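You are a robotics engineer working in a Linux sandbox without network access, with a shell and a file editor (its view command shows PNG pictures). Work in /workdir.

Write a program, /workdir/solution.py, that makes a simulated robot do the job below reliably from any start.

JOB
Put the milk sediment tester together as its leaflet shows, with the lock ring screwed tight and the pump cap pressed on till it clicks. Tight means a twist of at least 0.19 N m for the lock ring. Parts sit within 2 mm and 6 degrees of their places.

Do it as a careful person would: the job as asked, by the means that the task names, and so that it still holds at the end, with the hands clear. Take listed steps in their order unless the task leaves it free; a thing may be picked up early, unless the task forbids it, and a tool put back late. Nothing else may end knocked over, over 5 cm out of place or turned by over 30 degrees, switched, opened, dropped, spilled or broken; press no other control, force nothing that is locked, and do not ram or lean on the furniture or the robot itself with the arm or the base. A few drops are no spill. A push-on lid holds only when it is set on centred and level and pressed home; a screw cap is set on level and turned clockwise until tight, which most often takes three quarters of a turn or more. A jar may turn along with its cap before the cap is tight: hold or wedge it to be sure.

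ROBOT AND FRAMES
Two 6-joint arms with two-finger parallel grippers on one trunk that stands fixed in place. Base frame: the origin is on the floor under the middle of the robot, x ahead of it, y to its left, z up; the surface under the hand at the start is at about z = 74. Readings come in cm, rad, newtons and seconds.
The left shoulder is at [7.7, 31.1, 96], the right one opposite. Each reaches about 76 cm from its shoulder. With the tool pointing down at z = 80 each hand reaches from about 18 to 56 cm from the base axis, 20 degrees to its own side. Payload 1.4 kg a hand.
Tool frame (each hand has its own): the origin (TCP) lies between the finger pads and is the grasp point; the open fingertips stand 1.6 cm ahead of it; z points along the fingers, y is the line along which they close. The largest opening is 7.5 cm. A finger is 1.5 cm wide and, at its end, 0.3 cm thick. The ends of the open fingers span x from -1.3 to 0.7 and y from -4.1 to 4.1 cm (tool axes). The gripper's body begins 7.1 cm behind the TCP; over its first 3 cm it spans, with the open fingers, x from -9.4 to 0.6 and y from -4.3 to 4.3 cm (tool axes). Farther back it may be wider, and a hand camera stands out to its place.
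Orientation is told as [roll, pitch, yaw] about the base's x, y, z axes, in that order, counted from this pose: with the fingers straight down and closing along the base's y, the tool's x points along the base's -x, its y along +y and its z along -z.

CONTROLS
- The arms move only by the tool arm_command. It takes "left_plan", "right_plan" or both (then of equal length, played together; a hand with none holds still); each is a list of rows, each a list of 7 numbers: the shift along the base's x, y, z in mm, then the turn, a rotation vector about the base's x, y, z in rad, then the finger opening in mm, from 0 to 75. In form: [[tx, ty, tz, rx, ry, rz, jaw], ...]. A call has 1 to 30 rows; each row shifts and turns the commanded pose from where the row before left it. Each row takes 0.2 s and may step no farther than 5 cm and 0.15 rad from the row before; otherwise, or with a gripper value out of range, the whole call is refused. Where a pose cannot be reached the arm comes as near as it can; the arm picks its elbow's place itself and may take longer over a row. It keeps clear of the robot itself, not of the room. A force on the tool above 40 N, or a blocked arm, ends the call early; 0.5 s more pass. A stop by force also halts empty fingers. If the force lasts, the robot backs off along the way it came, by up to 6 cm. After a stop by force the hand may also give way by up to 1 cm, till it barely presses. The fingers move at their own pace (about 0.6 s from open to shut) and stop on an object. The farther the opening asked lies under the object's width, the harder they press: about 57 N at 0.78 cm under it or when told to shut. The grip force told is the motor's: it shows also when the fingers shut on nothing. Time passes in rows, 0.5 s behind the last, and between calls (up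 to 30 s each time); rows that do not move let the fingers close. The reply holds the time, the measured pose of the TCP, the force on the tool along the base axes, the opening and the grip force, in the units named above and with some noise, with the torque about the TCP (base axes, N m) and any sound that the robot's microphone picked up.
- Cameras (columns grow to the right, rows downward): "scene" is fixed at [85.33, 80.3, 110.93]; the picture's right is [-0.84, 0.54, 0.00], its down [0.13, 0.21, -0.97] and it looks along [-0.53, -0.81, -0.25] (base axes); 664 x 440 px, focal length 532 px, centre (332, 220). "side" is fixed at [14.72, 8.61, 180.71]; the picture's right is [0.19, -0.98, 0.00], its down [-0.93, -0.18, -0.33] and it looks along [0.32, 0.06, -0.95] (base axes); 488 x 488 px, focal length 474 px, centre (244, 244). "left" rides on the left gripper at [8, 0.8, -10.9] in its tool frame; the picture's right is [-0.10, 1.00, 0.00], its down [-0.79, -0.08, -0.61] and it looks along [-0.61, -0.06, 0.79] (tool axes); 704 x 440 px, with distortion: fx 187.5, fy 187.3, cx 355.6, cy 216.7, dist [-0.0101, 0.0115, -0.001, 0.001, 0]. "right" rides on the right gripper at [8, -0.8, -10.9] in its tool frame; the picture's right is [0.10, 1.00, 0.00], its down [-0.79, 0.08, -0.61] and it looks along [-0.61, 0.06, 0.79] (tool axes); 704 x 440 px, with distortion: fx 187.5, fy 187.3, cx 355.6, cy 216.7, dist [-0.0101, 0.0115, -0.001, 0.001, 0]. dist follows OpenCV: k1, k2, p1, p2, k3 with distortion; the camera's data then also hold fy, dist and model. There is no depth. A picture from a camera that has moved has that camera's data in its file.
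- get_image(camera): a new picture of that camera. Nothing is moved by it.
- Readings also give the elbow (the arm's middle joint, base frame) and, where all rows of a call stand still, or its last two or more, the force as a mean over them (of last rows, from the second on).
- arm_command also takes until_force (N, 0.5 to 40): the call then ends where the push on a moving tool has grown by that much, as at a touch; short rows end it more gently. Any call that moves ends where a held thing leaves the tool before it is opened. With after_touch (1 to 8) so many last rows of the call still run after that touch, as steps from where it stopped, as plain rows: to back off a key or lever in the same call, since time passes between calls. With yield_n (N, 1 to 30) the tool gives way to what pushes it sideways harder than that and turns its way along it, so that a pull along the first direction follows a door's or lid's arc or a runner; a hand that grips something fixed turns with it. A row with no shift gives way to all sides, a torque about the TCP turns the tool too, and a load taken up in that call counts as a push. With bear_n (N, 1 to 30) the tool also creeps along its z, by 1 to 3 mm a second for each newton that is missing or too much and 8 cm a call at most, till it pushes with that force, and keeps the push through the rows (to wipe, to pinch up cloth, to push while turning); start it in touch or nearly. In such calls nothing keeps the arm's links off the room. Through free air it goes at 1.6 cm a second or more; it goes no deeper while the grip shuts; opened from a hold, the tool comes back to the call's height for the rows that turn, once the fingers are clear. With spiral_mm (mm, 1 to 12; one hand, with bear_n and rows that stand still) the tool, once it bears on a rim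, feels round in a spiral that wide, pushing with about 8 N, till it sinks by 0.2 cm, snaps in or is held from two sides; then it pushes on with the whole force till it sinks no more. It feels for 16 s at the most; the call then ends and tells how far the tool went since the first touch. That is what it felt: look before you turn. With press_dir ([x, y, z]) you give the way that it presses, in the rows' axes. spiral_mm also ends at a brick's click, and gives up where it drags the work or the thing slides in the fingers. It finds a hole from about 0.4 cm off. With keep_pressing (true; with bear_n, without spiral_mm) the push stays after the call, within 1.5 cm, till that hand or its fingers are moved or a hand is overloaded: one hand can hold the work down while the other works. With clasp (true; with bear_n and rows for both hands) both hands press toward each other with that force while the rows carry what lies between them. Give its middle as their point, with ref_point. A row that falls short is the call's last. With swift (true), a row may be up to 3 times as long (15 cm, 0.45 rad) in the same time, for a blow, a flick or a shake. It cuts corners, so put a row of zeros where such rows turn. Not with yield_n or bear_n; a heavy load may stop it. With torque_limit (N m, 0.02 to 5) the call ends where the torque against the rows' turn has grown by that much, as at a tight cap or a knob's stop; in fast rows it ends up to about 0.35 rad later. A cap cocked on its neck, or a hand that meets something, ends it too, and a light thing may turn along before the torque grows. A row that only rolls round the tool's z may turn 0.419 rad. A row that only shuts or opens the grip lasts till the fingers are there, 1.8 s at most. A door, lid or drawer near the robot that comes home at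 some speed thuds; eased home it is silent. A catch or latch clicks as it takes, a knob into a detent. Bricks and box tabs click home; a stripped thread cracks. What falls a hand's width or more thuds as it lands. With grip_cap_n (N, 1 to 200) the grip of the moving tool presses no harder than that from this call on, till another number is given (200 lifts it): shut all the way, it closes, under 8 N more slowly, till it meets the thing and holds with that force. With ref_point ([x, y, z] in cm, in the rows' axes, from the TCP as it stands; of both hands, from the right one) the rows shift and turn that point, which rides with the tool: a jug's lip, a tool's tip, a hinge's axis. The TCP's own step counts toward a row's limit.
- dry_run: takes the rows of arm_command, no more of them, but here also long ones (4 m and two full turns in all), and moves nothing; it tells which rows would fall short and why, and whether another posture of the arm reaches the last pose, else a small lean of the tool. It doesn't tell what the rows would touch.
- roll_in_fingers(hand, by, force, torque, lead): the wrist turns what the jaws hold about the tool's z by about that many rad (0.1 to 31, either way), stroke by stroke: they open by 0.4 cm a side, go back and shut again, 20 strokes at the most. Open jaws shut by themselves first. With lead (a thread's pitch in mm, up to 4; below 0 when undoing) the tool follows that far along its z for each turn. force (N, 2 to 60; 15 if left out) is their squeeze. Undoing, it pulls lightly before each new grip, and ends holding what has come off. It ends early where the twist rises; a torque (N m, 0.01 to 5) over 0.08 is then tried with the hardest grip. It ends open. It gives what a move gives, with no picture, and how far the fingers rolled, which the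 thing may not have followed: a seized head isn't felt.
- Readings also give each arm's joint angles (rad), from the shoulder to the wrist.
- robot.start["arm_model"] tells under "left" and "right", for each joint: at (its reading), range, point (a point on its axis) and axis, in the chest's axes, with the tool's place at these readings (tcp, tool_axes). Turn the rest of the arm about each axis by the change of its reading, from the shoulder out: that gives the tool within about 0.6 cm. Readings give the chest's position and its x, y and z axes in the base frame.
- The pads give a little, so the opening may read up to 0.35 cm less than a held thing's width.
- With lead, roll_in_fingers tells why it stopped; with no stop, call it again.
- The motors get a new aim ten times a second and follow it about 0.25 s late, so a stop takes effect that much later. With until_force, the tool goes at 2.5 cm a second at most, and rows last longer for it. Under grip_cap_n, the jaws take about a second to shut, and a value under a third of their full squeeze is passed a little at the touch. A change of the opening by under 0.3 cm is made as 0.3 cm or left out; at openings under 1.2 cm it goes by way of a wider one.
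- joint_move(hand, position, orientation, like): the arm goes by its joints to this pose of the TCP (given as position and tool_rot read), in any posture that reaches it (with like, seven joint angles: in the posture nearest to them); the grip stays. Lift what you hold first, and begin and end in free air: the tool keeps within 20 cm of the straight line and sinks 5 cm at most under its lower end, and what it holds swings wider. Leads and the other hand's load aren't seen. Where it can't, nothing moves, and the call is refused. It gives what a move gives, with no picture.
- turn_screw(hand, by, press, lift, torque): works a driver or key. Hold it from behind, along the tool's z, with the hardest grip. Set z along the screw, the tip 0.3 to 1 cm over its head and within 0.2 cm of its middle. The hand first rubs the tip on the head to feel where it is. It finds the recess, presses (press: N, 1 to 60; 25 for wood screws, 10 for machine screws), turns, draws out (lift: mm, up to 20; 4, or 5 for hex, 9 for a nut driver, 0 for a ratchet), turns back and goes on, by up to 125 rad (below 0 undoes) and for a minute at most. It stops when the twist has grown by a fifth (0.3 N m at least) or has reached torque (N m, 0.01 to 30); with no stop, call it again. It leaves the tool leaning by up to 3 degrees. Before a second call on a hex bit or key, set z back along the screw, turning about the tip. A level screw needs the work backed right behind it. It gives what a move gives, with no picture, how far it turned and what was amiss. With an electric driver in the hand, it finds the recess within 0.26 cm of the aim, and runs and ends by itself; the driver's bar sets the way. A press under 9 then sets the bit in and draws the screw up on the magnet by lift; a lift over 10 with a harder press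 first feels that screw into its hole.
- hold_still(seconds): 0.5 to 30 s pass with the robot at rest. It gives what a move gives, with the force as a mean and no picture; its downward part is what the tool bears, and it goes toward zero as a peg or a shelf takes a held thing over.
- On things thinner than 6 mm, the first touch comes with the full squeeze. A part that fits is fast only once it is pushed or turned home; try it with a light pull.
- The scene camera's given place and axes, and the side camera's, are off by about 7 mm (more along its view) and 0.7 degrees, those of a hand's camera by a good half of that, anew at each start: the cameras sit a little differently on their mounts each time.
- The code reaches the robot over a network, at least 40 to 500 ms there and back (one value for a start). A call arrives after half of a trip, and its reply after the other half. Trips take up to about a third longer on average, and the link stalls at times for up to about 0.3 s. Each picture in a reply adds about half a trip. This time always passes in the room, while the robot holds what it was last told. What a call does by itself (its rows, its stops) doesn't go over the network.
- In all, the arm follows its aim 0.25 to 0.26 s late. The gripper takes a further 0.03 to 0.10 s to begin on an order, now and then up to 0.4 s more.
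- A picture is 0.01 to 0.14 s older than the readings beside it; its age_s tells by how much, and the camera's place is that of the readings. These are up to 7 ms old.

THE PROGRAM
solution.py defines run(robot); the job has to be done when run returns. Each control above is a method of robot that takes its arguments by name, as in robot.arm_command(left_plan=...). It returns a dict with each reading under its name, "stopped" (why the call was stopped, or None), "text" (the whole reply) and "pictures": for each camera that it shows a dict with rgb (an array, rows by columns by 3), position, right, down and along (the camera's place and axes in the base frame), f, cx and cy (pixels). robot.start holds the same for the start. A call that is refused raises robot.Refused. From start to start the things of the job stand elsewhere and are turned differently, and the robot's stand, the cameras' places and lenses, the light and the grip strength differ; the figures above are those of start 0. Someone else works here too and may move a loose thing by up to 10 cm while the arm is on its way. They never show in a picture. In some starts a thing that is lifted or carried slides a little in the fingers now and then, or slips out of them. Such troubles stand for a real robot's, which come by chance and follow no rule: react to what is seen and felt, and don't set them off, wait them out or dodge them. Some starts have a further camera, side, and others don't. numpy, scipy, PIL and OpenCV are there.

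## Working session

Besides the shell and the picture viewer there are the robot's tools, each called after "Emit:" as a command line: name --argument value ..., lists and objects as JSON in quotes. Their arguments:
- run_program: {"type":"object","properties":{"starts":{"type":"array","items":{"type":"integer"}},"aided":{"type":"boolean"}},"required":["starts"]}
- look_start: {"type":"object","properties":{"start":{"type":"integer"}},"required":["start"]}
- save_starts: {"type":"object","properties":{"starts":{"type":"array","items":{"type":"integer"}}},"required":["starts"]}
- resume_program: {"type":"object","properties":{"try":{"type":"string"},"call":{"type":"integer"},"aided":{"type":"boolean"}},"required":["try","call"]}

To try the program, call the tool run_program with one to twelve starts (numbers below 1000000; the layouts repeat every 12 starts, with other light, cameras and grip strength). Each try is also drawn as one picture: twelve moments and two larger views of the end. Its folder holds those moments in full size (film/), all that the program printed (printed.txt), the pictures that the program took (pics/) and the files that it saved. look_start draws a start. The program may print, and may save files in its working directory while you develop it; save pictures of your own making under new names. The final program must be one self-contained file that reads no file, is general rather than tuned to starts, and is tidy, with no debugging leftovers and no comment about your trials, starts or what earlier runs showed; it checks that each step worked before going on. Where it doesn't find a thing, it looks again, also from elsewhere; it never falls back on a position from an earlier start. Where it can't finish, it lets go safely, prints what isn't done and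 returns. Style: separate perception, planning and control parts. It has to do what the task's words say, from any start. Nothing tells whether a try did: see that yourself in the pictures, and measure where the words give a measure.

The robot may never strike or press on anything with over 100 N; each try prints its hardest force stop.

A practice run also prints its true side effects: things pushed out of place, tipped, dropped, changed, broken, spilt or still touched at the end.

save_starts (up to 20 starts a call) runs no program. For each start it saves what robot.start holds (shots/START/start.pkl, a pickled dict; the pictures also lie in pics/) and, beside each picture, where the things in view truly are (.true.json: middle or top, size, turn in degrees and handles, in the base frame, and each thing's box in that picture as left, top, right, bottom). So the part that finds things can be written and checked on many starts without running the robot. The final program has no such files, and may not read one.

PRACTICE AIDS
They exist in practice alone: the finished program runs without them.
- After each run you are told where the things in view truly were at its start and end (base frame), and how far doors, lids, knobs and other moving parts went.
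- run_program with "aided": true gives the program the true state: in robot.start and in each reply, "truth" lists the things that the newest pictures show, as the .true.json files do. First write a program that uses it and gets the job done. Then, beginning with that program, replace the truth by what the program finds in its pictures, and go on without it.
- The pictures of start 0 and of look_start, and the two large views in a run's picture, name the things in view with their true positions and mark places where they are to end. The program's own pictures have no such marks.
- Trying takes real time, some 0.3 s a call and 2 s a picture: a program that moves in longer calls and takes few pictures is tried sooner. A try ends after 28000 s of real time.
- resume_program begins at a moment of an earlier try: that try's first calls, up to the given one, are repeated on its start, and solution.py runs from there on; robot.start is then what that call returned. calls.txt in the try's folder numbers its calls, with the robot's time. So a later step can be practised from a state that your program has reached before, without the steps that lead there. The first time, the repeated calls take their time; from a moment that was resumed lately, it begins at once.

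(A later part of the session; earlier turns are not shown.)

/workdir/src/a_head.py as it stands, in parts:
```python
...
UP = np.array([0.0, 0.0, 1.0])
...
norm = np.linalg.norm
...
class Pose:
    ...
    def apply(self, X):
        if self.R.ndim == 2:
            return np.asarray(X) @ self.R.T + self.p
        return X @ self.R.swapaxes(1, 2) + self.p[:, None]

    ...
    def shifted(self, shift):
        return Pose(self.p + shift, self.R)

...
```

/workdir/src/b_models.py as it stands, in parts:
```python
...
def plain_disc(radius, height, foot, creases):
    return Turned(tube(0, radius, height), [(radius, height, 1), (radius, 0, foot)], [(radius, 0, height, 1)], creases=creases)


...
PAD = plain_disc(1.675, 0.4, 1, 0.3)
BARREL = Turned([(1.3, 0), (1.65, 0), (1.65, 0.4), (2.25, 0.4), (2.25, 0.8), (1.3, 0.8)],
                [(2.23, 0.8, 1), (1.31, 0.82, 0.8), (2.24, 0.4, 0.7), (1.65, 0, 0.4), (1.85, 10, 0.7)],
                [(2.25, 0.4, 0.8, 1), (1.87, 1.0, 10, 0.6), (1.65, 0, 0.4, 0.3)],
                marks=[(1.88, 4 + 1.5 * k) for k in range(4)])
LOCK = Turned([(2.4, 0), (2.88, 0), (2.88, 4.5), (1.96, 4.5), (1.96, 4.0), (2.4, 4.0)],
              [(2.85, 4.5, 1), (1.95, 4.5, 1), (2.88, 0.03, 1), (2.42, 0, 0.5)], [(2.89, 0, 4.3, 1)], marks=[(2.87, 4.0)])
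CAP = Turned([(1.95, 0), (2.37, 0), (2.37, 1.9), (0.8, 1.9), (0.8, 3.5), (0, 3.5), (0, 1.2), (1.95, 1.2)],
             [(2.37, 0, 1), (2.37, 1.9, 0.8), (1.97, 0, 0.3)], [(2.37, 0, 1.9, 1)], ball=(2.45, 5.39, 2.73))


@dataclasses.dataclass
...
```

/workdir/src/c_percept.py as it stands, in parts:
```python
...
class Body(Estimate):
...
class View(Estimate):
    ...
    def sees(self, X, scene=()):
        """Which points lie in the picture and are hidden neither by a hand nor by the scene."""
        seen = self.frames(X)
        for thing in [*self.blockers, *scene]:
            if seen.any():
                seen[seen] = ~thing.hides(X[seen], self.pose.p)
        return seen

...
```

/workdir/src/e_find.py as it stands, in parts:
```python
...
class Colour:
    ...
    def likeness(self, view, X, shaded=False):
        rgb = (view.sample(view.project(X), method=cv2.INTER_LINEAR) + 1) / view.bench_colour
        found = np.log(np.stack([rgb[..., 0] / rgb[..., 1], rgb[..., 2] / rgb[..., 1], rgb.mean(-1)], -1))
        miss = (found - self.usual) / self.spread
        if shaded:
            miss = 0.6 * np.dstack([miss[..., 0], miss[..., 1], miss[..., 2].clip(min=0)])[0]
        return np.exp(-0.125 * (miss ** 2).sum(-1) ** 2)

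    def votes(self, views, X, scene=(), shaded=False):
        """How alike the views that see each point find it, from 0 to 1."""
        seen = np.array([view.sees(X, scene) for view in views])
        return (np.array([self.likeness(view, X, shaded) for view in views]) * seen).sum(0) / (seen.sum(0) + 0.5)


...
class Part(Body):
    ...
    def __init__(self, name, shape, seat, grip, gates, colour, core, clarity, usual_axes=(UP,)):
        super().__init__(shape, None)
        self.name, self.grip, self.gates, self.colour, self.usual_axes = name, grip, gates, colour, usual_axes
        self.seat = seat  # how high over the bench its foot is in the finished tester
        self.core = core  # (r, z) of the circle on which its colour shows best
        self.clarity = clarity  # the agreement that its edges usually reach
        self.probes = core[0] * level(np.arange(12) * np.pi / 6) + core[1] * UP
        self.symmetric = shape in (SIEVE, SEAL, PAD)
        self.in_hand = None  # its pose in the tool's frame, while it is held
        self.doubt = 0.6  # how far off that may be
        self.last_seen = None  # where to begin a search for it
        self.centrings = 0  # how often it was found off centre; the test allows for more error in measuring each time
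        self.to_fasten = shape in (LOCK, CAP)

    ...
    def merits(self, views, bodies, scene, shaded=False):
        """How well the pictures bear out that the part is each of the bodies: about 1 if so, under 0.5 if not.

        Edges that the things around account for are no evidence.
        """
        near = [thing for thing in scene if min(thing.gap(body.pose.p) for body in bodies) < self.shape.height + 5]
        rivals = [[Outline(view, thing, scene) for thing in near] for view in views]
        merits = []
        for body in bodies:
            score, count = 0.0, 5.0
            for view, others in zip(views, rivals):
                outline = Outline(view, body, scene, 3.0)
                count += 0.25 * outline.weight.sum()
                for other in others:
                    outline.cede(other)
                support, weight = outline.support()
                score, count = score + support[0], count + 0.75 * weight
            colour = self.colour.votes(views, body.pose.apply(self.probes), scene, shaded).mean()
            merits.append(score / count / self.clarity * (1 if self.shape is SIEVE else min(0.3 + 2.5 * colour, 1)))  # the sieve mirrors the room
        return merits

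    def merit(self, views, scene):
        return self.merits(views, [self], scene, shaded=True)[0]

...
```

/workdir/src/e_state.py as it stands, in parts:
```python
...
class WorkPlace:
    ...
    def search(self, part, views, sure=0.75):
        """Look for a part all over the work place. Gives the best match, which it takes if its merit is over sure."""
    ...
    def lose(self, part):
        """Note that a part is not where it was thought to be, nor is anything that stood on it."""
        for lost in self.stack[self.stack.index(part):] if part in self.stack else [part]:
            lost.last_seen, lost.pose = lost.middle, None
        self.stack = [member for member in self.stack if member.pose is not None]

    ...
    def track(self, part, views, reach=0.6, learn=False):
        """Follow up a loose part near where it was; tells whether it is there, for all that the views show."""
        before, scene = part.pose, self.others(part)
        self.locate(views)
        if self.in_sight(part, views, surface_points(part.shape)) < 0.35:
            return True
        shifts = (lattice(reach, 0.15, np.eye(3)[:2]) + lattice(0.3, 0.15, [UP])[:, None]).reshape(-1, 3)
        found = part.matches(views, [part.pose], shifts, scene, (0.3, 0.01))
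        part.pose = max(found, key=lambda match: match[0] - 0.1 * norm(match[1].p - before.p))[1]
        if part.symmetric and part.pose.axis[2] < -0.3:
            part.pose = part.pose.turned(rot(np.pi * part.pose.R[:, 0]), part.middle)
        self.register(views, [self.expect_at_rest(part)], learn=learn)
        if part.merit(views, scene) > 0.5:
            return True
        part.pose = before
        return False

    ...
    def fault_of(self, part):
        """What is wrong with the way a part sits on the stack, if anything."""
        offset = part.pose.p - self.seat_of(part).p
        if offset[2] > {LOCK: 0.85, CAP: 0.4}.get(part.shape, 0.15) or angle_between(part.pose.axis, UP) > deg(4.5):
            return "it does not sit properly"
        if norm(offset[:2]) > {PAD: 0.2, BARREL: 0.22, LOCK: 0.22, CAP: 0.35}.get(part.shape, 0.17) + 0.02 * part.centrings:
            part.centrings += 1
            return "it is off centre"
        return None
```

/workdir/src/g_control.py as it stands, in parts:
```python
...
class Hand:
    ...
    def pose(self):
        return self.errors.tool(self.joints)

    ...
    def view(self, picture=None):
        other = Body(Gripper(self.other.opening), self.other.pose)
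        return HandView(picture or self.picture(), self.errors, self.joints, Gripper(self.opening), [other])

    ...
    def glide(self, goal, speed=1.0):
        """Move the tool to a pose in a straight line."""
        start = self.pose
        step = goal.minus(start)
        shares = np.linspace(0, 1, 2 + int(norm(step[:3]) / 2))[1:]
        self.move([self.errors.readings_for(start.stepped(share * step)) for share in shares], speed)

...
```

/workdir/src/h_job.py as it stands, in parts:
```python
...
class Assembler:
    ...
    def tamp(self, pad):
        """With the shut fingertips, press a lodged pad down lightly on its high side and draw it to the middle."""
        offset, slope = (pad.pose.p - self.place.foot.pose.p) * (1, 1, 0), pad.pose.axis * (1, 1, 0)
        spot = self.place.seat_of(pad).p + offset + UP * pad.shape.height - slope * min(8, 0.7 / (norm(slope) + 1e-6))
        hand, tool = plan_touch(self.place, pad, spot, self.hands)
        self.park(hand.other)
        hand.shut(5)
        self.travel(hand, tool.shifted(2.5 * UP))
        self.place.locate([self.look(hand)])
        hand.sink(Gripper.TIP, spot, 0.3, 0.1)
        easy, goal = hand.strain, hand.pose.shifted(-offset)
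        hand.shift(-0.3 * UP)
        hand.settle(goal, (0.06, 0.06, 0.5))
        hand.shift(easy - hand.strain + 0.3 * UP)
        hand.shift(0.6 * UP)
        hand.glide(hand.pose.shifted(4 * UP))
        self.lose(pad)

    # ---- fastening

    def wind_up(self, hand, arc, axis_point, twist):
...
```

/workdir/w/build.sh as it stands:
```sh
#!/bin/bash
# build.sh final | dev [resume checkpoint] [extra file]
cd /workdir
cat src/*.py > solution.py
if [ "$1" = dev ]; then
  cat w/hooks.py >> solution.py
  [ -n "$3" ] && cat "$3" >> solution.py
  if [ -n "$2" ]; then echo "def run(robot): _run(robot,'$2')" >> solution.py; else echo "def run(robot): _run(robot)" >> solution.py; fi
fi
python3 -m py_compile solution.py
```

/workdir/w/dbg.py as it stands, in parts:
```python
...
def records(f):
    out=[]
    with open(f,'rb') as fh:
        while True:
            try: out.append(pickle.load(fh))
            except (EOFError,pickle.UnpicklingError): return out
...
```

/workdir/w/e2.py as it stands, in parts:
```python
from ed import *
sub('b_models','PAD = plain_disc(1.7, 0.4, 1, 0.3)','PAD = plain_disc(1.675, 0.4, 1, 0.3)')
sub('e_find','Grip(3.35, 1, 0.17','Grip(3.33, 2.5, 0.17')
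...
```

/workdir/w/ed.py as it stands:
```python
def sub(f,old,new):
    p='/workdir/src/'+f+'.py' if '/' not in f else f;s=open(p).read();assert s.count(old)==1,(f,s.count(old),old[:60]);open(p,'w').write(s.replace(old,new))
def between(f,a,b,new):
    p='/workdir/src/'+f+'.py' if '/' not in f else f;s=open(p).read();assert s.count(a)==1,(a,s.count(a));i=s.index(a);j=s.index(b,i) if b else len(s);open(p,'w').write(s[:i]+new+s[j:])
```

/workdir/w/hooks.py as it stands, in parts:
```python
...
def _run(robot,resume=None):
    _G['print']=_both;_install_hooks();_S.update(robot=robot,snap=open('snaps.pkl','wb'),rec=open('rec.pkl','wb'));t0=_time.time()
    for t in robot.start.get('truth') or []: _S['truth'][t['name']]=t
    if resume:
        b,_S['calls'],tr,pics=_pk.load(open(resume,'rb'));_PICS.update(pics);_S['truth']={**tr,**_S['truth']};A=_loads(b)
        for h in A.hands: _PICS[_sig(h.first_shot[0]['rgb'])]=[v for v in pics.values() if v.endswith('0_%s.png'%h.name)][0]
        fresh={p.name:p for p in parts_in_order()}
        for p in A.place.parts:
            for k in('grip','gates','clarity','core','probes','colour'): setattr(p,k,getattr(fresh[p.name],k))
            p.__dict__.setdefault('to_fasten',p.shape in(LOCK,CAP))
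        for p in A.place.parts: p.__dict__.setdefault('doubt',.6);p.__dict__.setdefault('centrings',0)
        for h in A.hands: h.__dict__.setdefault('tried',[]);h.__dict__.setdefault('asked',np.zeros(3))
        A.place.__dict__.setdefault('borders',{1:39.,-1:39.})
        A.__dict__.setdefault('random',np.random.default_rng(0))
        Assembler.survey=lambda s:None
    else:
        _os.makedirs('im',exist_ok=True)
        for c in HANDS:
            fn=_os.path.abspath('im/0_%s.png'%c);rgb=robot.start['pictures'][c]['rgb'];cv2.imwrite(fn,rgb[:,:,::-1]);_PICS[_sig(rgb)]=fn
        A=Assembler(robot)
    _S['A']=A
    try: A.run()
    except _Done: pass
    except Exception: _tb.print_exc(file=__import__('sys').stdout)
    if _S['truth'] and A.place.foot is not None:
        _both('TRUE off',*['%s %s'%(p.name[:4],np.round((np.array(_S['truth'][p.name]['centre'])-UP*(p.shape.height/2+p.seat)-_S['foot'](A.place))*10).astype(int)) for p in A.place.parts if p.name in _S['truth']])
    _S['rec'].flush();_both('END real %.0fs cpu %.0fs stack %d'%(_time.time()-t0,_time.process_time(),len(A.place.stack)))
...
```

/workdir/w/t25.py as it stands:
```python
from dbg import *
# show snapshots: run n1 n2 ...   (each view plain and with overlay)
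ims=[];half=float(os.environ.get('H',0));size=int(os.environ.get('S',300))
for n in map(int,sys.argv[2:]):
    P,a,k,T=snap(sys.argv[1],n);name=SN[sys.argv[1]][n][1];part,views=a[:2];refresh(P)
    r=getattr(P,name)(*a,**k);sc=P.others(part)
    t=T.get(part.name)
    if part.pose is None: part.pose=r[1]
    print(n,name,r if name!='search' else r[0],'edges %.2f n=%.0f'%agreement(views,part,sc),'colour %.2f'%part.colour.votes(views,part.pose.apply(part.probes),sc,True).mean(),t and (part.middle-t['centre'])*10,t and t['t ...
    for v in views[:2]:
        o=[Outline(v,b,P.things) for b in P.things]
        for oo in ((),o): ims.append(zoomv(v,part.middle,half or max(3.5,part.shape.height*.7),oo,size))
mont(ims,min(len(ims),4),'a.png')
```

View /workdir/w/a.png

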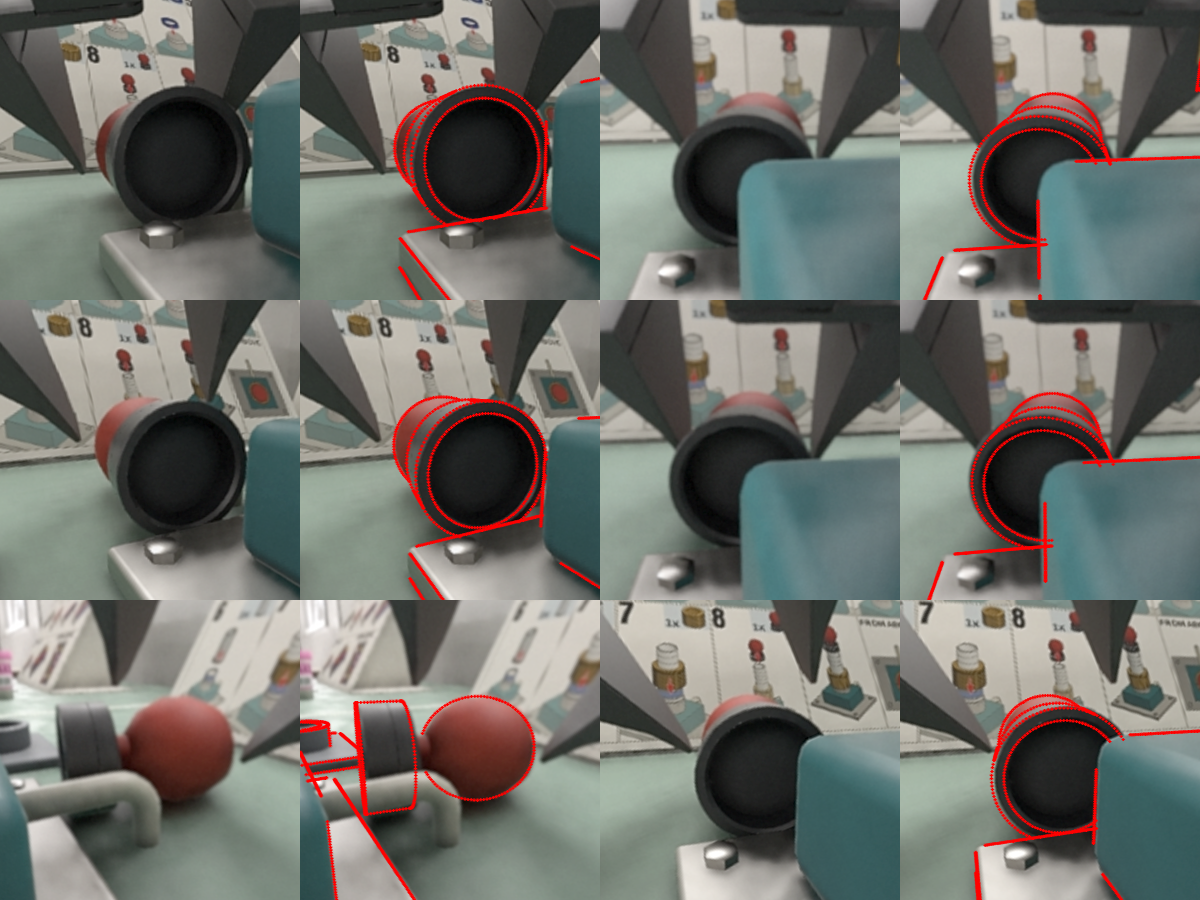

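```bash
cd /workdir/w; export OMP_NUM_THREADS=1 OPENBLAS_NUM_THREADS=1; python - <<'E'
from ed import *
sub('e_find','''        """How alike the views that see each point find it, from 0 to 1."""
        seen = np.array([view.sees(X, scene) for view in views])
        return (np.array([self.likeness(view, X, shaded) for view in views]) * seen).sum(0) / (seen.sum(0) + 0.5)
''','''        """How alike the views that see each point find it, from 0 to 1. shaded: be lenient, as near a hand."""
        seen = np.array([view.sees(X, scene) for view in views])
        votes = (np.array([self.likeness(view, X, shaded) for view in views]) * seen).sum(0) / (seen.sum(0) + 0.5)
        return np.where(seen.any(0), votes, 0.2 * shaded)
''')
sub('e_find','''            colour = self.colour.votes(views, body.pose.apply(self.probes), scene, shaded).mean()
''','''            screens = [*scene, Body(COLLAR, body.pose)] if self.shape is CAP else scene
            colour = self.colour.votes(views, body.pose.apply(self.probes), screens, shaded).mean()
''')
sub('b_models','''ball=(2.45, 5.39, 2.73))
''','''ball=(2.45, 5.39, 2.73))
COLLAR = plain_disc(2.37, 1.9, 1, 1)  # the black part of the cap
''')
sub('e_state','if part.merit(views, scene) > 0.5:','if part.merit(views, scene) > 0.42:')
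E
python t25.py 045_start220 81 85 88 92 98 101
cat > t68.py <<'E'
from dbg import *
import re
for d in sorted(sum((glob.glob('/workdir/runs/'+g+'_start*') for g in sys.argv[2:]),[])):
    if not os.path.exists(d+'/snaps.pkl') or not os.path.exists(d+'/log.txt'): continue
    ns={s[0] for s in records(d+'/snaps.pkl') if s[1]=='inspect'}
    out=[]
    for l in open(d+'/log.txt'):
        m=re.search(r'#(\d+) held (\S+).*? (-?\d\.\d\d) off \[(.*?)\] tilt (\S+) true off \[(.*?)\]',l)
        if m and int(m.group(1)) in ns and m.group(2).startswith(sys.argv[1]): out.append('est %s true %s tilt %s |'%(','.join(m.group(4).split()),','.join(x.rstrip('.') for x in m.group(6).split()),m.group(5)))
    if out: print(d.split('/')[-1],*out)
E
python t68.py fi 031 032 037 040 041 042 043 045; grep -h "no way" -B6 ../runs/045_start217/log.txt | cut -c1-170;  grep -h "no longer" -B3 -A3 ../runs/045_start216/log.txt ../runs/045_start221/log.txt | cut -c1-170
```

```text
81 track True edges 0.71 n=197 colour 0.03 [-0.93 -0.94  0.18] 89
85 track True edges 0.66 n=184 colour 0.06 [-1.75 -0.92  1.06] 89
88 track True edges 0.71 n=199 colour 0.04 [ 0.57 -0.87  0.08] 89
92 track True edges 0.67 n=188 colour 0.05 [-0.51  0.25  0.74] 89
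98 track True edges 0.29 n=205 colour 0.66 [-0.59 -0.09 -0.68] 89
101 track True edges 0.75 n=160 colour 0.02 [-0.96 -0.58  0.5 ] 89
031_start0 est -1.2,-0.6,-0.4 true 0.1,1.1,0 tilt 2.4/0 |
031_start3 est -1.3,-1.2,0. true -2,0,0 tilt 1.0/0 |
031_start4 est -1.,-0.3,0.3 true -1,0,0 tilt 1.2/0 |
031_start5 est 0.1,-1.,0.5 true -1,0,0 tilt 2.0/0 |
032_start4 est -2.,-0.1,0.1 true -1,0,0 tilt 3.1/0 |
037_start1 est 1.6,-0.6,-0.2 true 1,0,0 tilt 0.4/0 |
037_start2 est 0.4,-3.1,1.8 true 0,-2,2 tilt 4.7/6 | est -3.2,-3.4,11.6 true 0,-9,6 tilt 12.3/14 | est 2.7,-3.3,4. true 2,-3,3 tilt 2.9/10 | est 3.5,-3.2,2.3 true 2,-2,2 tilt 1.6/8 | est 3.3,-2.8,2.7 true 2,-2,2 tilt 6.6/8 | est 3.5,-0.7,5.7 true 4,-1,3 tilt 9.6/8 | est 4.3,-3.8,4.6 true 4,-3,3 tilt 1.6/9 | est 3.7,-3.6,4.5 true 4,-3,3 tilt 7.5/10 |
037_start7 est 0.6,-1.4,0.1 true 0,-1,0 tilt 0.5/0 |
040_start2 est -1.8,-1.1,-0. true -3,-1,0 tilt 0.3/0 | est -1.6,-1.,-0.1 true -2,-1,0 tilt 0.5/0 | est -1.8,-1.4,-0.1 true -3,-1,0 tilt 0.2/0 | est -1.6,-1.6,-0.1 true -2,-2,0 tilt 0.2/0 | est 0.3,-0.2,-0.1 true 0,0,0 tilt 0.4/0 | est -1.9,-1.2,-0.1 true -3,-1,0 tilt 0.5/0 |
041_start2 est 1.4,1.,-0. true 2,2,0 tilt 0.4/0 | est 1.9,1.,-0. true 2,2,0 tilt 0.4/0 | est 1.8,1.,-0. true 2,2,0 tilt 0.5/0 | est 2.1,0.7,-0. true 3,1,0 tilt 0.7/0 | est 2.2,0.5,-0. true 3,1,0 tilt 0.5/0 | est 2.3,0.5,-0. true 3,1,0 tilt 0.4/0 |
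042_start2 est 0.4,0.8,-0.1 true 1,1,0 tilt 0.3/0 | est 1.6,1.1,0. true 2,2,0 tilt 0.5/0 | est 0.8,-0.1,0. true 1,1,0 tilt 0.3/0 | est 0.8,-0.1,-0.1 true 1,1,0 tilt 0.3/0 | est 1.9,0.4,-0.1 true 1,1,0 tilt 0.4/0 | est 2.1,0.7,-0. true 2,1,0 tilt 0.2/0 |
043_start134 est 2.1,-4.7,4.5 true 2,-4,3 tilt 3.5/12 | est 3.1,-1.6,1.4 true 3,-1,2 tilt 5.2/8 | est 0.3,-0.4,-0. true 1,0,0 tilt 0.4/0 |
043_start136 est -1.5,0.2,0.3 true -1,1,0 tilt 0.7/0 |
043_start140 est 0.1,-0.5,-0. true -1,0,0 tilt 1.2/0 |
043_start141 est 1.8,0.8,0.1 true 1,1,0 tilt 1.0/0 |
043_start142 est 0.8,-1.1,0.1 true 0,0,0 tilt 0.3/0 |
045_start206 est 0.4,-0.7,0.3 true 0,0,0 tilt 1.1/0 |
045_start216 est -0.7,0.1,-0.3 true 0.2,1.6,0 tilt 0.4/0 |
045_start217 est 0.1,-1.2,0.3 true 0,0,0 tilt 0.9/0 |
045_start219 est -0.3,-0.7,-0.2 true 0,0,0 tilt 0.8/0 |
045_start220 est -1.7,0.,2. true -1,1,2 tilt 4.2/7 | est 1.3,0.3,-0.3 true 2,0,0 tilt 0.1/0 |
045_start221 est 1.2,-0.8,0.1 true 0,0,0 tilt 0.4/0 |
045_start223 est -0.9,-0.5,0.4 true 0,0,0 tilt 0.8/0 |
045_start224 est 0.9,-1.1,-0.1 true 0,0,0 tilt 0.6/0 |
[164 287s] #27 track seal ring True 1.17  est-true [-1.1  0.5  0. ] tilt 0/0
[167 292s] #28 track seal ring False -0.01  est-true [ 32.9 -76.5   0. ] tilt 0/0
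[169 296s] seal ring: it is no longer where it was seen
[169 296s] ==== checkpoint seal
[181 322s] #29 search seal ring 2 1.07 [49.53 29.4  73.98]  est-true [ 0.4  3.  -0.2] tilt 1/0
[181 322s] ==== checkpoint seal
[181 322s] seal ring: there is no way to take hold of it
[567 882s] ==== checkpoint pump
[567 882s] PLAN pump cap cost 1.5 right hd 11 tilt 3 stage None
[575 901s] #69 track pump cap False 0.03  est-true [69.9  5.6  0.1] tilt 89/89
[577 905s] pump cap: it is no longer where it was seen
[577 905s] ==== checkpoint pump
[591 941s] #70 search pump cap 2 0.89 [ 38.83 -15.78  76.74]  est-true [-1.1 -1.2  3.8] tilt 89/89
[602 968s] #71 search pump cap 4 1.05 [ 38.92 -15.78  76.47]  est-true [-0.3 -1.3  0.7] tilt 90/89
--
[709 1084s] ==== checkpoint pump
[709 1084s] PLAN pump cap cost 0.4 right hd -81 tilt 27 stage None
[715 1098s] #87 track pump cap False 0.01  est-true [ 70.5 -58.8   0.7] tilt 89/89
[717 1103s] pump cap: it is no longer where it was seen
[717 1103s] ==== checkpoint pump
[731 1140s] #88 search pump cap 2 0.99 [ 34.61 -25.25  76.53]  est-true [-0.6 -1.4  1.3] tilt 90/89
[731 1140s] ==== checkpoint pump
```

```bash
cd /workdir/w; export OMP_NUM_THREADS=1 OPENBLAS_NUM_THREADS=1; grep -n "held filter" ../runs/045_start22[14]/log.txt | cut -c1-130; S=320 H=2.8 python t25.py 045_start220 48; cp a.png b.png; S=320 H=2.8 python t25.py 045_start224 $(grep "held filter" ../runs/045_start224/log.txt | tail -1 | sed 's/.*#\([0-9]*\).*/\1/'); python -c "
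import cv2,numpy as np;cv2.imwrite('a.png',np.vstack([cv2.imread('b.png'),cv2.imread('a.png')]))"
```

```text
../runs/045_start221/log.txt:62:[293 478s] #46 held filter 0.57 off [-91.2 142.5 -37.8] tilt 1.9/3  est-true [-1.2  0.8  0.8] tilt
../runs/045_start221/log.txt:64:[304 494s] #47 held filter 0.62 off [-1.2 -0.8 32.2] tilt 0.4/1 true off [-1.  0. 32.] in hand [0.
../runs/045_start221/log.txt:65:[310 501s] #48 held filter 0.76 off [ 2.5 -0.6 12.6] tilt 0.2/1 true off [ 2.  0. 12.] in hand [0.
../runs/045_start221/log.txt:66:[314 505s] #49 held filter 0.80 off [ 0.8 -1.5  8.5] tilt 0.6/1 true off [ 0. -1.  8.] in hand [0.
../runs/045_start221/log.txt:67:[317 508s] #50 held filter 0.58 off [-1.6 -2.6  9.6] tilt 1.2/1 true off [-2. -2.  9.] in hand [0.
../runs/045_start221/log.txt:68:[320 510s] #51 held filter 0.60 off [ 1.8 -1.3 20. ] tilt 0.7/2 true off [ 1. -1. 20.] in hand [0.
../runs/045_start221/log.txt:69:[326 517s] #52 held filter 0.76 off [ 2.4 -0.3 13.3] tilt 0.5/2 true off [ 2.  0. 13.] in hand [0.
../runs/045_start221/log.txt:70:[334 525s] #53 held filter 0.72 off [1.4 0.8 7.5] tilt 0.7/2 true off [1. 1. 7.] in hand [ 0.52 -0
../runs/045_start221/log.txt:71:[337 528s] #54 held filter 0.54 off [-0.6 -0.2  8.8] tilt 0.6/2 true off [-1.  0.  8.] in hand [0.
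../runs/045_start221/log.txt:72:[342 533s] #55 held filter 0.56 off [ 2.6 -0.  20.7] tilt 0.3/2 true off [ 2.  1. 21.] in hand [0.
../runs/045_start221/log.txt:73:[346 537s] #56 held filter 0.77 off [ 1.3 -0.6 13.4] tilt 0.6/2 true off [ 0.  0. 13.] in hand [0.
../runs/045_start221/log.txt:74:[352 543s] #57 held filter 0.77 off [ 1.3 -0.8  8.2] tilt 0.8/2 true off [0. 0. 8.] in hand [0.51 
../runs/045_start221/log.txt:75:[359 551s] #58 held filter 1.00 off [ 1.2 -0.8  0.1] tilt 0.4/0 true off [0. 0. 0.] in hand [0.51 
../runs/045_start224/log.txt:73:[360 483s] #58 held filter 0.60 off [-88.7 139.9 -42.6] tilt 0.7/2  est-true [ 1.   0.5 -1.1] tilt
../runs/045_start224/log.txt:75:[368 493s] #59 held filter 0.66 off [-2.8 -1.1 41.5] tilt 1.0/0 true off [-4.  0. 42.] in hand [ 0
../runs/045_start224/log.txt:76:[372 498s] #60 held filter 0.69 off [ 1.3 -0.  43.5] tilt 1.1/1 true off [ 1.  1. 44.] in hand [ 0
../runs/045_start224/log.txt:77:[380 506s] #61 held filter 0.82 off [-0.1 -0.7 12.2] tilt 1.7/1 true off [-1.  0. 12.] in hand [0.
../runs/045_start224/log.txt:78:[383 508s] #62 held filter 0.79 off [-2.  -1.8 12.1] tilt 2.2/2 true off [-3. -1. 12.] in hand [0.
../runs/045_start224/log.txt:79:[386 510s] #63 held filter 0.72 off [ 1.2 -0.6 17. ] tilt 1.1/1 true off [ 0.  0. 17.] in hand [0.
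../runs/045_start224/log.txt:80:[390 514s] #64 held filter 0.68 off [ 2.4 -0.  14.3] tilt 1.0/1 true off [ 2.  1. 14.] in hand [0.
../runs/045_start224/log.txt:81:[393 517s] #65 held filter 0.82 off [ 0.9 -0.7 10. ] tilt 0.9/1 true off [ 0.  0. 10.] in hand [0.
../runs/045_start224/log.txt:82:[400 524s] #66 held filter 1.07 off [ 0.9 -1.1 -0.1] tilt 0.6/0 true off [0. 0. 0.] in hand [0.47 
48 inspect 1.0114540222898614 edges 0.83 n=54 colour 0.77 [-0.79  1.3  -0.6 ] 0
66 inspect 1.0627291663442946 edges 0.84 n=44 colour 0.71 [-0.38 -1.49 -0.62] 0
```

View /workdir/w/a.png

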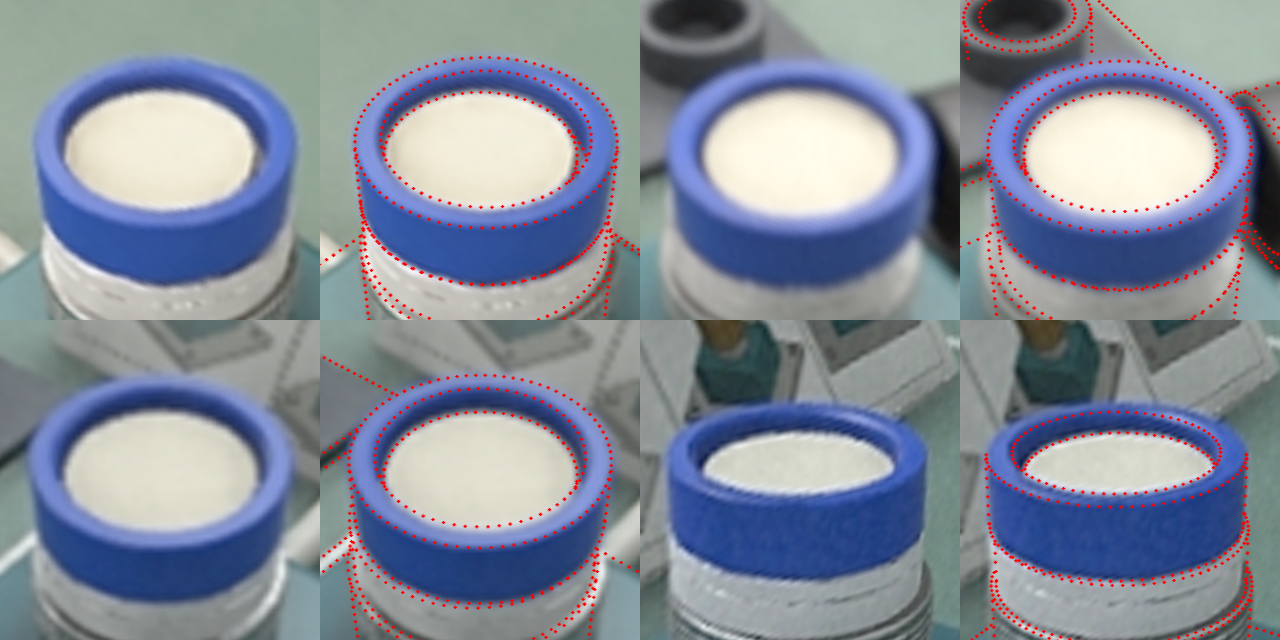

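```bash
cd /workdir/w; export OMP_NUM_THREADS=1 OPENBLAS_NUM_THREADS=1; cat > t69.py <<'E'
import re,glob,sys,numpy as np,collections
np.set_printoptions(precision=1,suppress=True)
for d in sorted(sum((glob.glob('/workdir/runs/'+g+'_start*') for g in sys.argv[1:]),[])):
    E=collections.defaultdict(list)
    for l in open(d+'/log.txt'):
        m=re.search(r'#(\d+) held (\S+).*? (-?\d\.\d\d) off \[(.*?)\] tilt (\S+) true off \[(.*?)\]',l)
        if m:
            e,t=np.array(m.group(4).split(),float),np.array(m.group(6).split(),float)
            if norm_ok:=(abs(e[2])<16 and np.abs(e-t).max()<4): E[m.group(2)[:2]].append(e-t)
    print(d.split('/')[-1][:12],*['%s %s'%(k,np.mean(v,0)[:2]) for k,v in E.items()])
E
python t69.py 043 045
```

```text
043_start134 dr [-0.3 -0.7] si [0.4 0. ] se [-0.7 -0.2] fi [-0.3 -0.7] te [ 0.1 -0.6] lo [-1.1 -0.9] pu [0.5 0.1]
043_start136 dr [ 0.2 -0.4] si [ 0.1 -0.5] se [-0.1 -0.7] fi [-0.6 -0.4] te [ 0.2 -0.1] lo [ 0.4 -0.1] pu [ 0.  -0.1]
043_start138 dr [0.1 0.5] si [-0.1 -0.2]
043_start140 dr [ 0.  -0.3] si [ 0.2 -1.1] se [ 0.6 -0.6] fi [ 1.2 -1. ] te [ 1.2 -0.3] lo [ 0.5 -0.6] pu [ 1.1 -0.8]
043_start141 dr [ 0.1 -0.4] si [ 0.9 -1.4] se [-0.7 -0. ] fi [ 0.3 -0.3] te [-0.1 -0. ] lo [ 0.3 -0.5] pu [ 1.7 -0.7]
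043_start142 dr [0.3 0.3] si [ 0.4 -0.7] se [ 0.6 -0.2] fi [ 0.6 -0.6] te [ 0.7 -1.1] lo [ 0.9 -0.1] pu [0.8 0.4]
045_start206 dr [ 0.1 -0.3] si [ 0.7 -0.8] se [ 0.  -0.1] fi [ 0.3 -0.6] te [ 1.2 -0.3] lo [ 0.5 -0. ] pu [1.3 0.2]
045_start216 dr [-1.1 -2. ] si [-1.1 -2.2] se [-0.9 -2. ] fi [-1.2 -1.7] te [-0.9 -3.1] lo [-1.  -2.1] pu [-0.9 -2.4]
045_start217 dr [ 1.  -0.3] si [ 0.5 -0.8] se [0.4 0.3] fi [ 0.1 -0.7] te [ 1.  -0.8] lo [ 0.6 -0.3] pu [ 1.4 -0.1]
045_start219 dr [ 0.2 -0.2] si [-0.1 -0.3] se [-0.3  0.2] fi [ 0.  -0.5] te [ 1.  -0.9] lo [0.6 0.1] pu [ 1.1 -0.7]
045_start220 dr [-0.  -0.6] si [ 0.2 -0.9] se [ 0.5 -1.3] fi [-0.5 -0.5] te [ 0.3 -0.5] lo [-0.5 -0.7] pu [-0.3 -0.3]
045_start221 dr [ 0.2 -0.2] si [ 0.6 -0.5] se [0.1 0.3] fi [ 0.7 -0.5] te [ 1.4 -0.2] lo [ 0.6 -0.1] pu [1.1 0.1]
045_start223 dr [ 0.1 -0.7] si [-0.8 -0.2] se [-0.3 -0.8] fi [-0.1 -0.6] te [ 0.4 -0.9] lo [-0.5  0. ] pu [0.7 0.1]
045_start224 dr [ 0.3 -0.6] si [ 0.3 -1. ] se [ 0.2 -0.3] fi [ 0.8 -0.9] te [ 1.5 -0.7] lo [ 0.8 -0.4] pu [ 0.8 -0.8]
```

```bash
cd /workdir/w; python - <<'E'
from ed import *
sub('e_find','''        self.centrings = 0  # how often it was found off centre; the test allows for more error in measuring each time
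''','''        # How far off the tester's axis it may seem; this grows with each centring, to allow for errors in measuring.
        self.tolerance = {BARREL: 0.22, LOCK: 0.22, CAP: 0.35}.get(shape, 0.17)
''')
sub('e_state','''        if norm(offset[:2]) > {PAD: 0.2, BARREL: 0.22, LOCK: 0.22, CAP: 0.35}.get(part.shape, 0.17) + 0.02 * part.centrings:
            part.centrings += 1
''','''        if norm(offset[:2]) > part.tolerance:
            part.tolerance += 0.02
''')
sub('h_job','''        hand.glide(hand.pose.shifted(4 * UP))
        self.lose(pad)
''','''        hand.glide(hand.pose.shifted(4 * UP))
        if norm(slope) > 0.05:  # in coming down flat it tends to slide against the seal
            pad.tolerance = 0.1
        self.lose(pad)
''')
s=open('hooks.py').read().replace("p.__dict__.setdefault('centrings',0)","p.__dict__.setdefault('tolerance',fresh[p.name].tolerance)");open('hooks.py','w').write(s)
E
./build.sh dev
```

```text
(no output)
```

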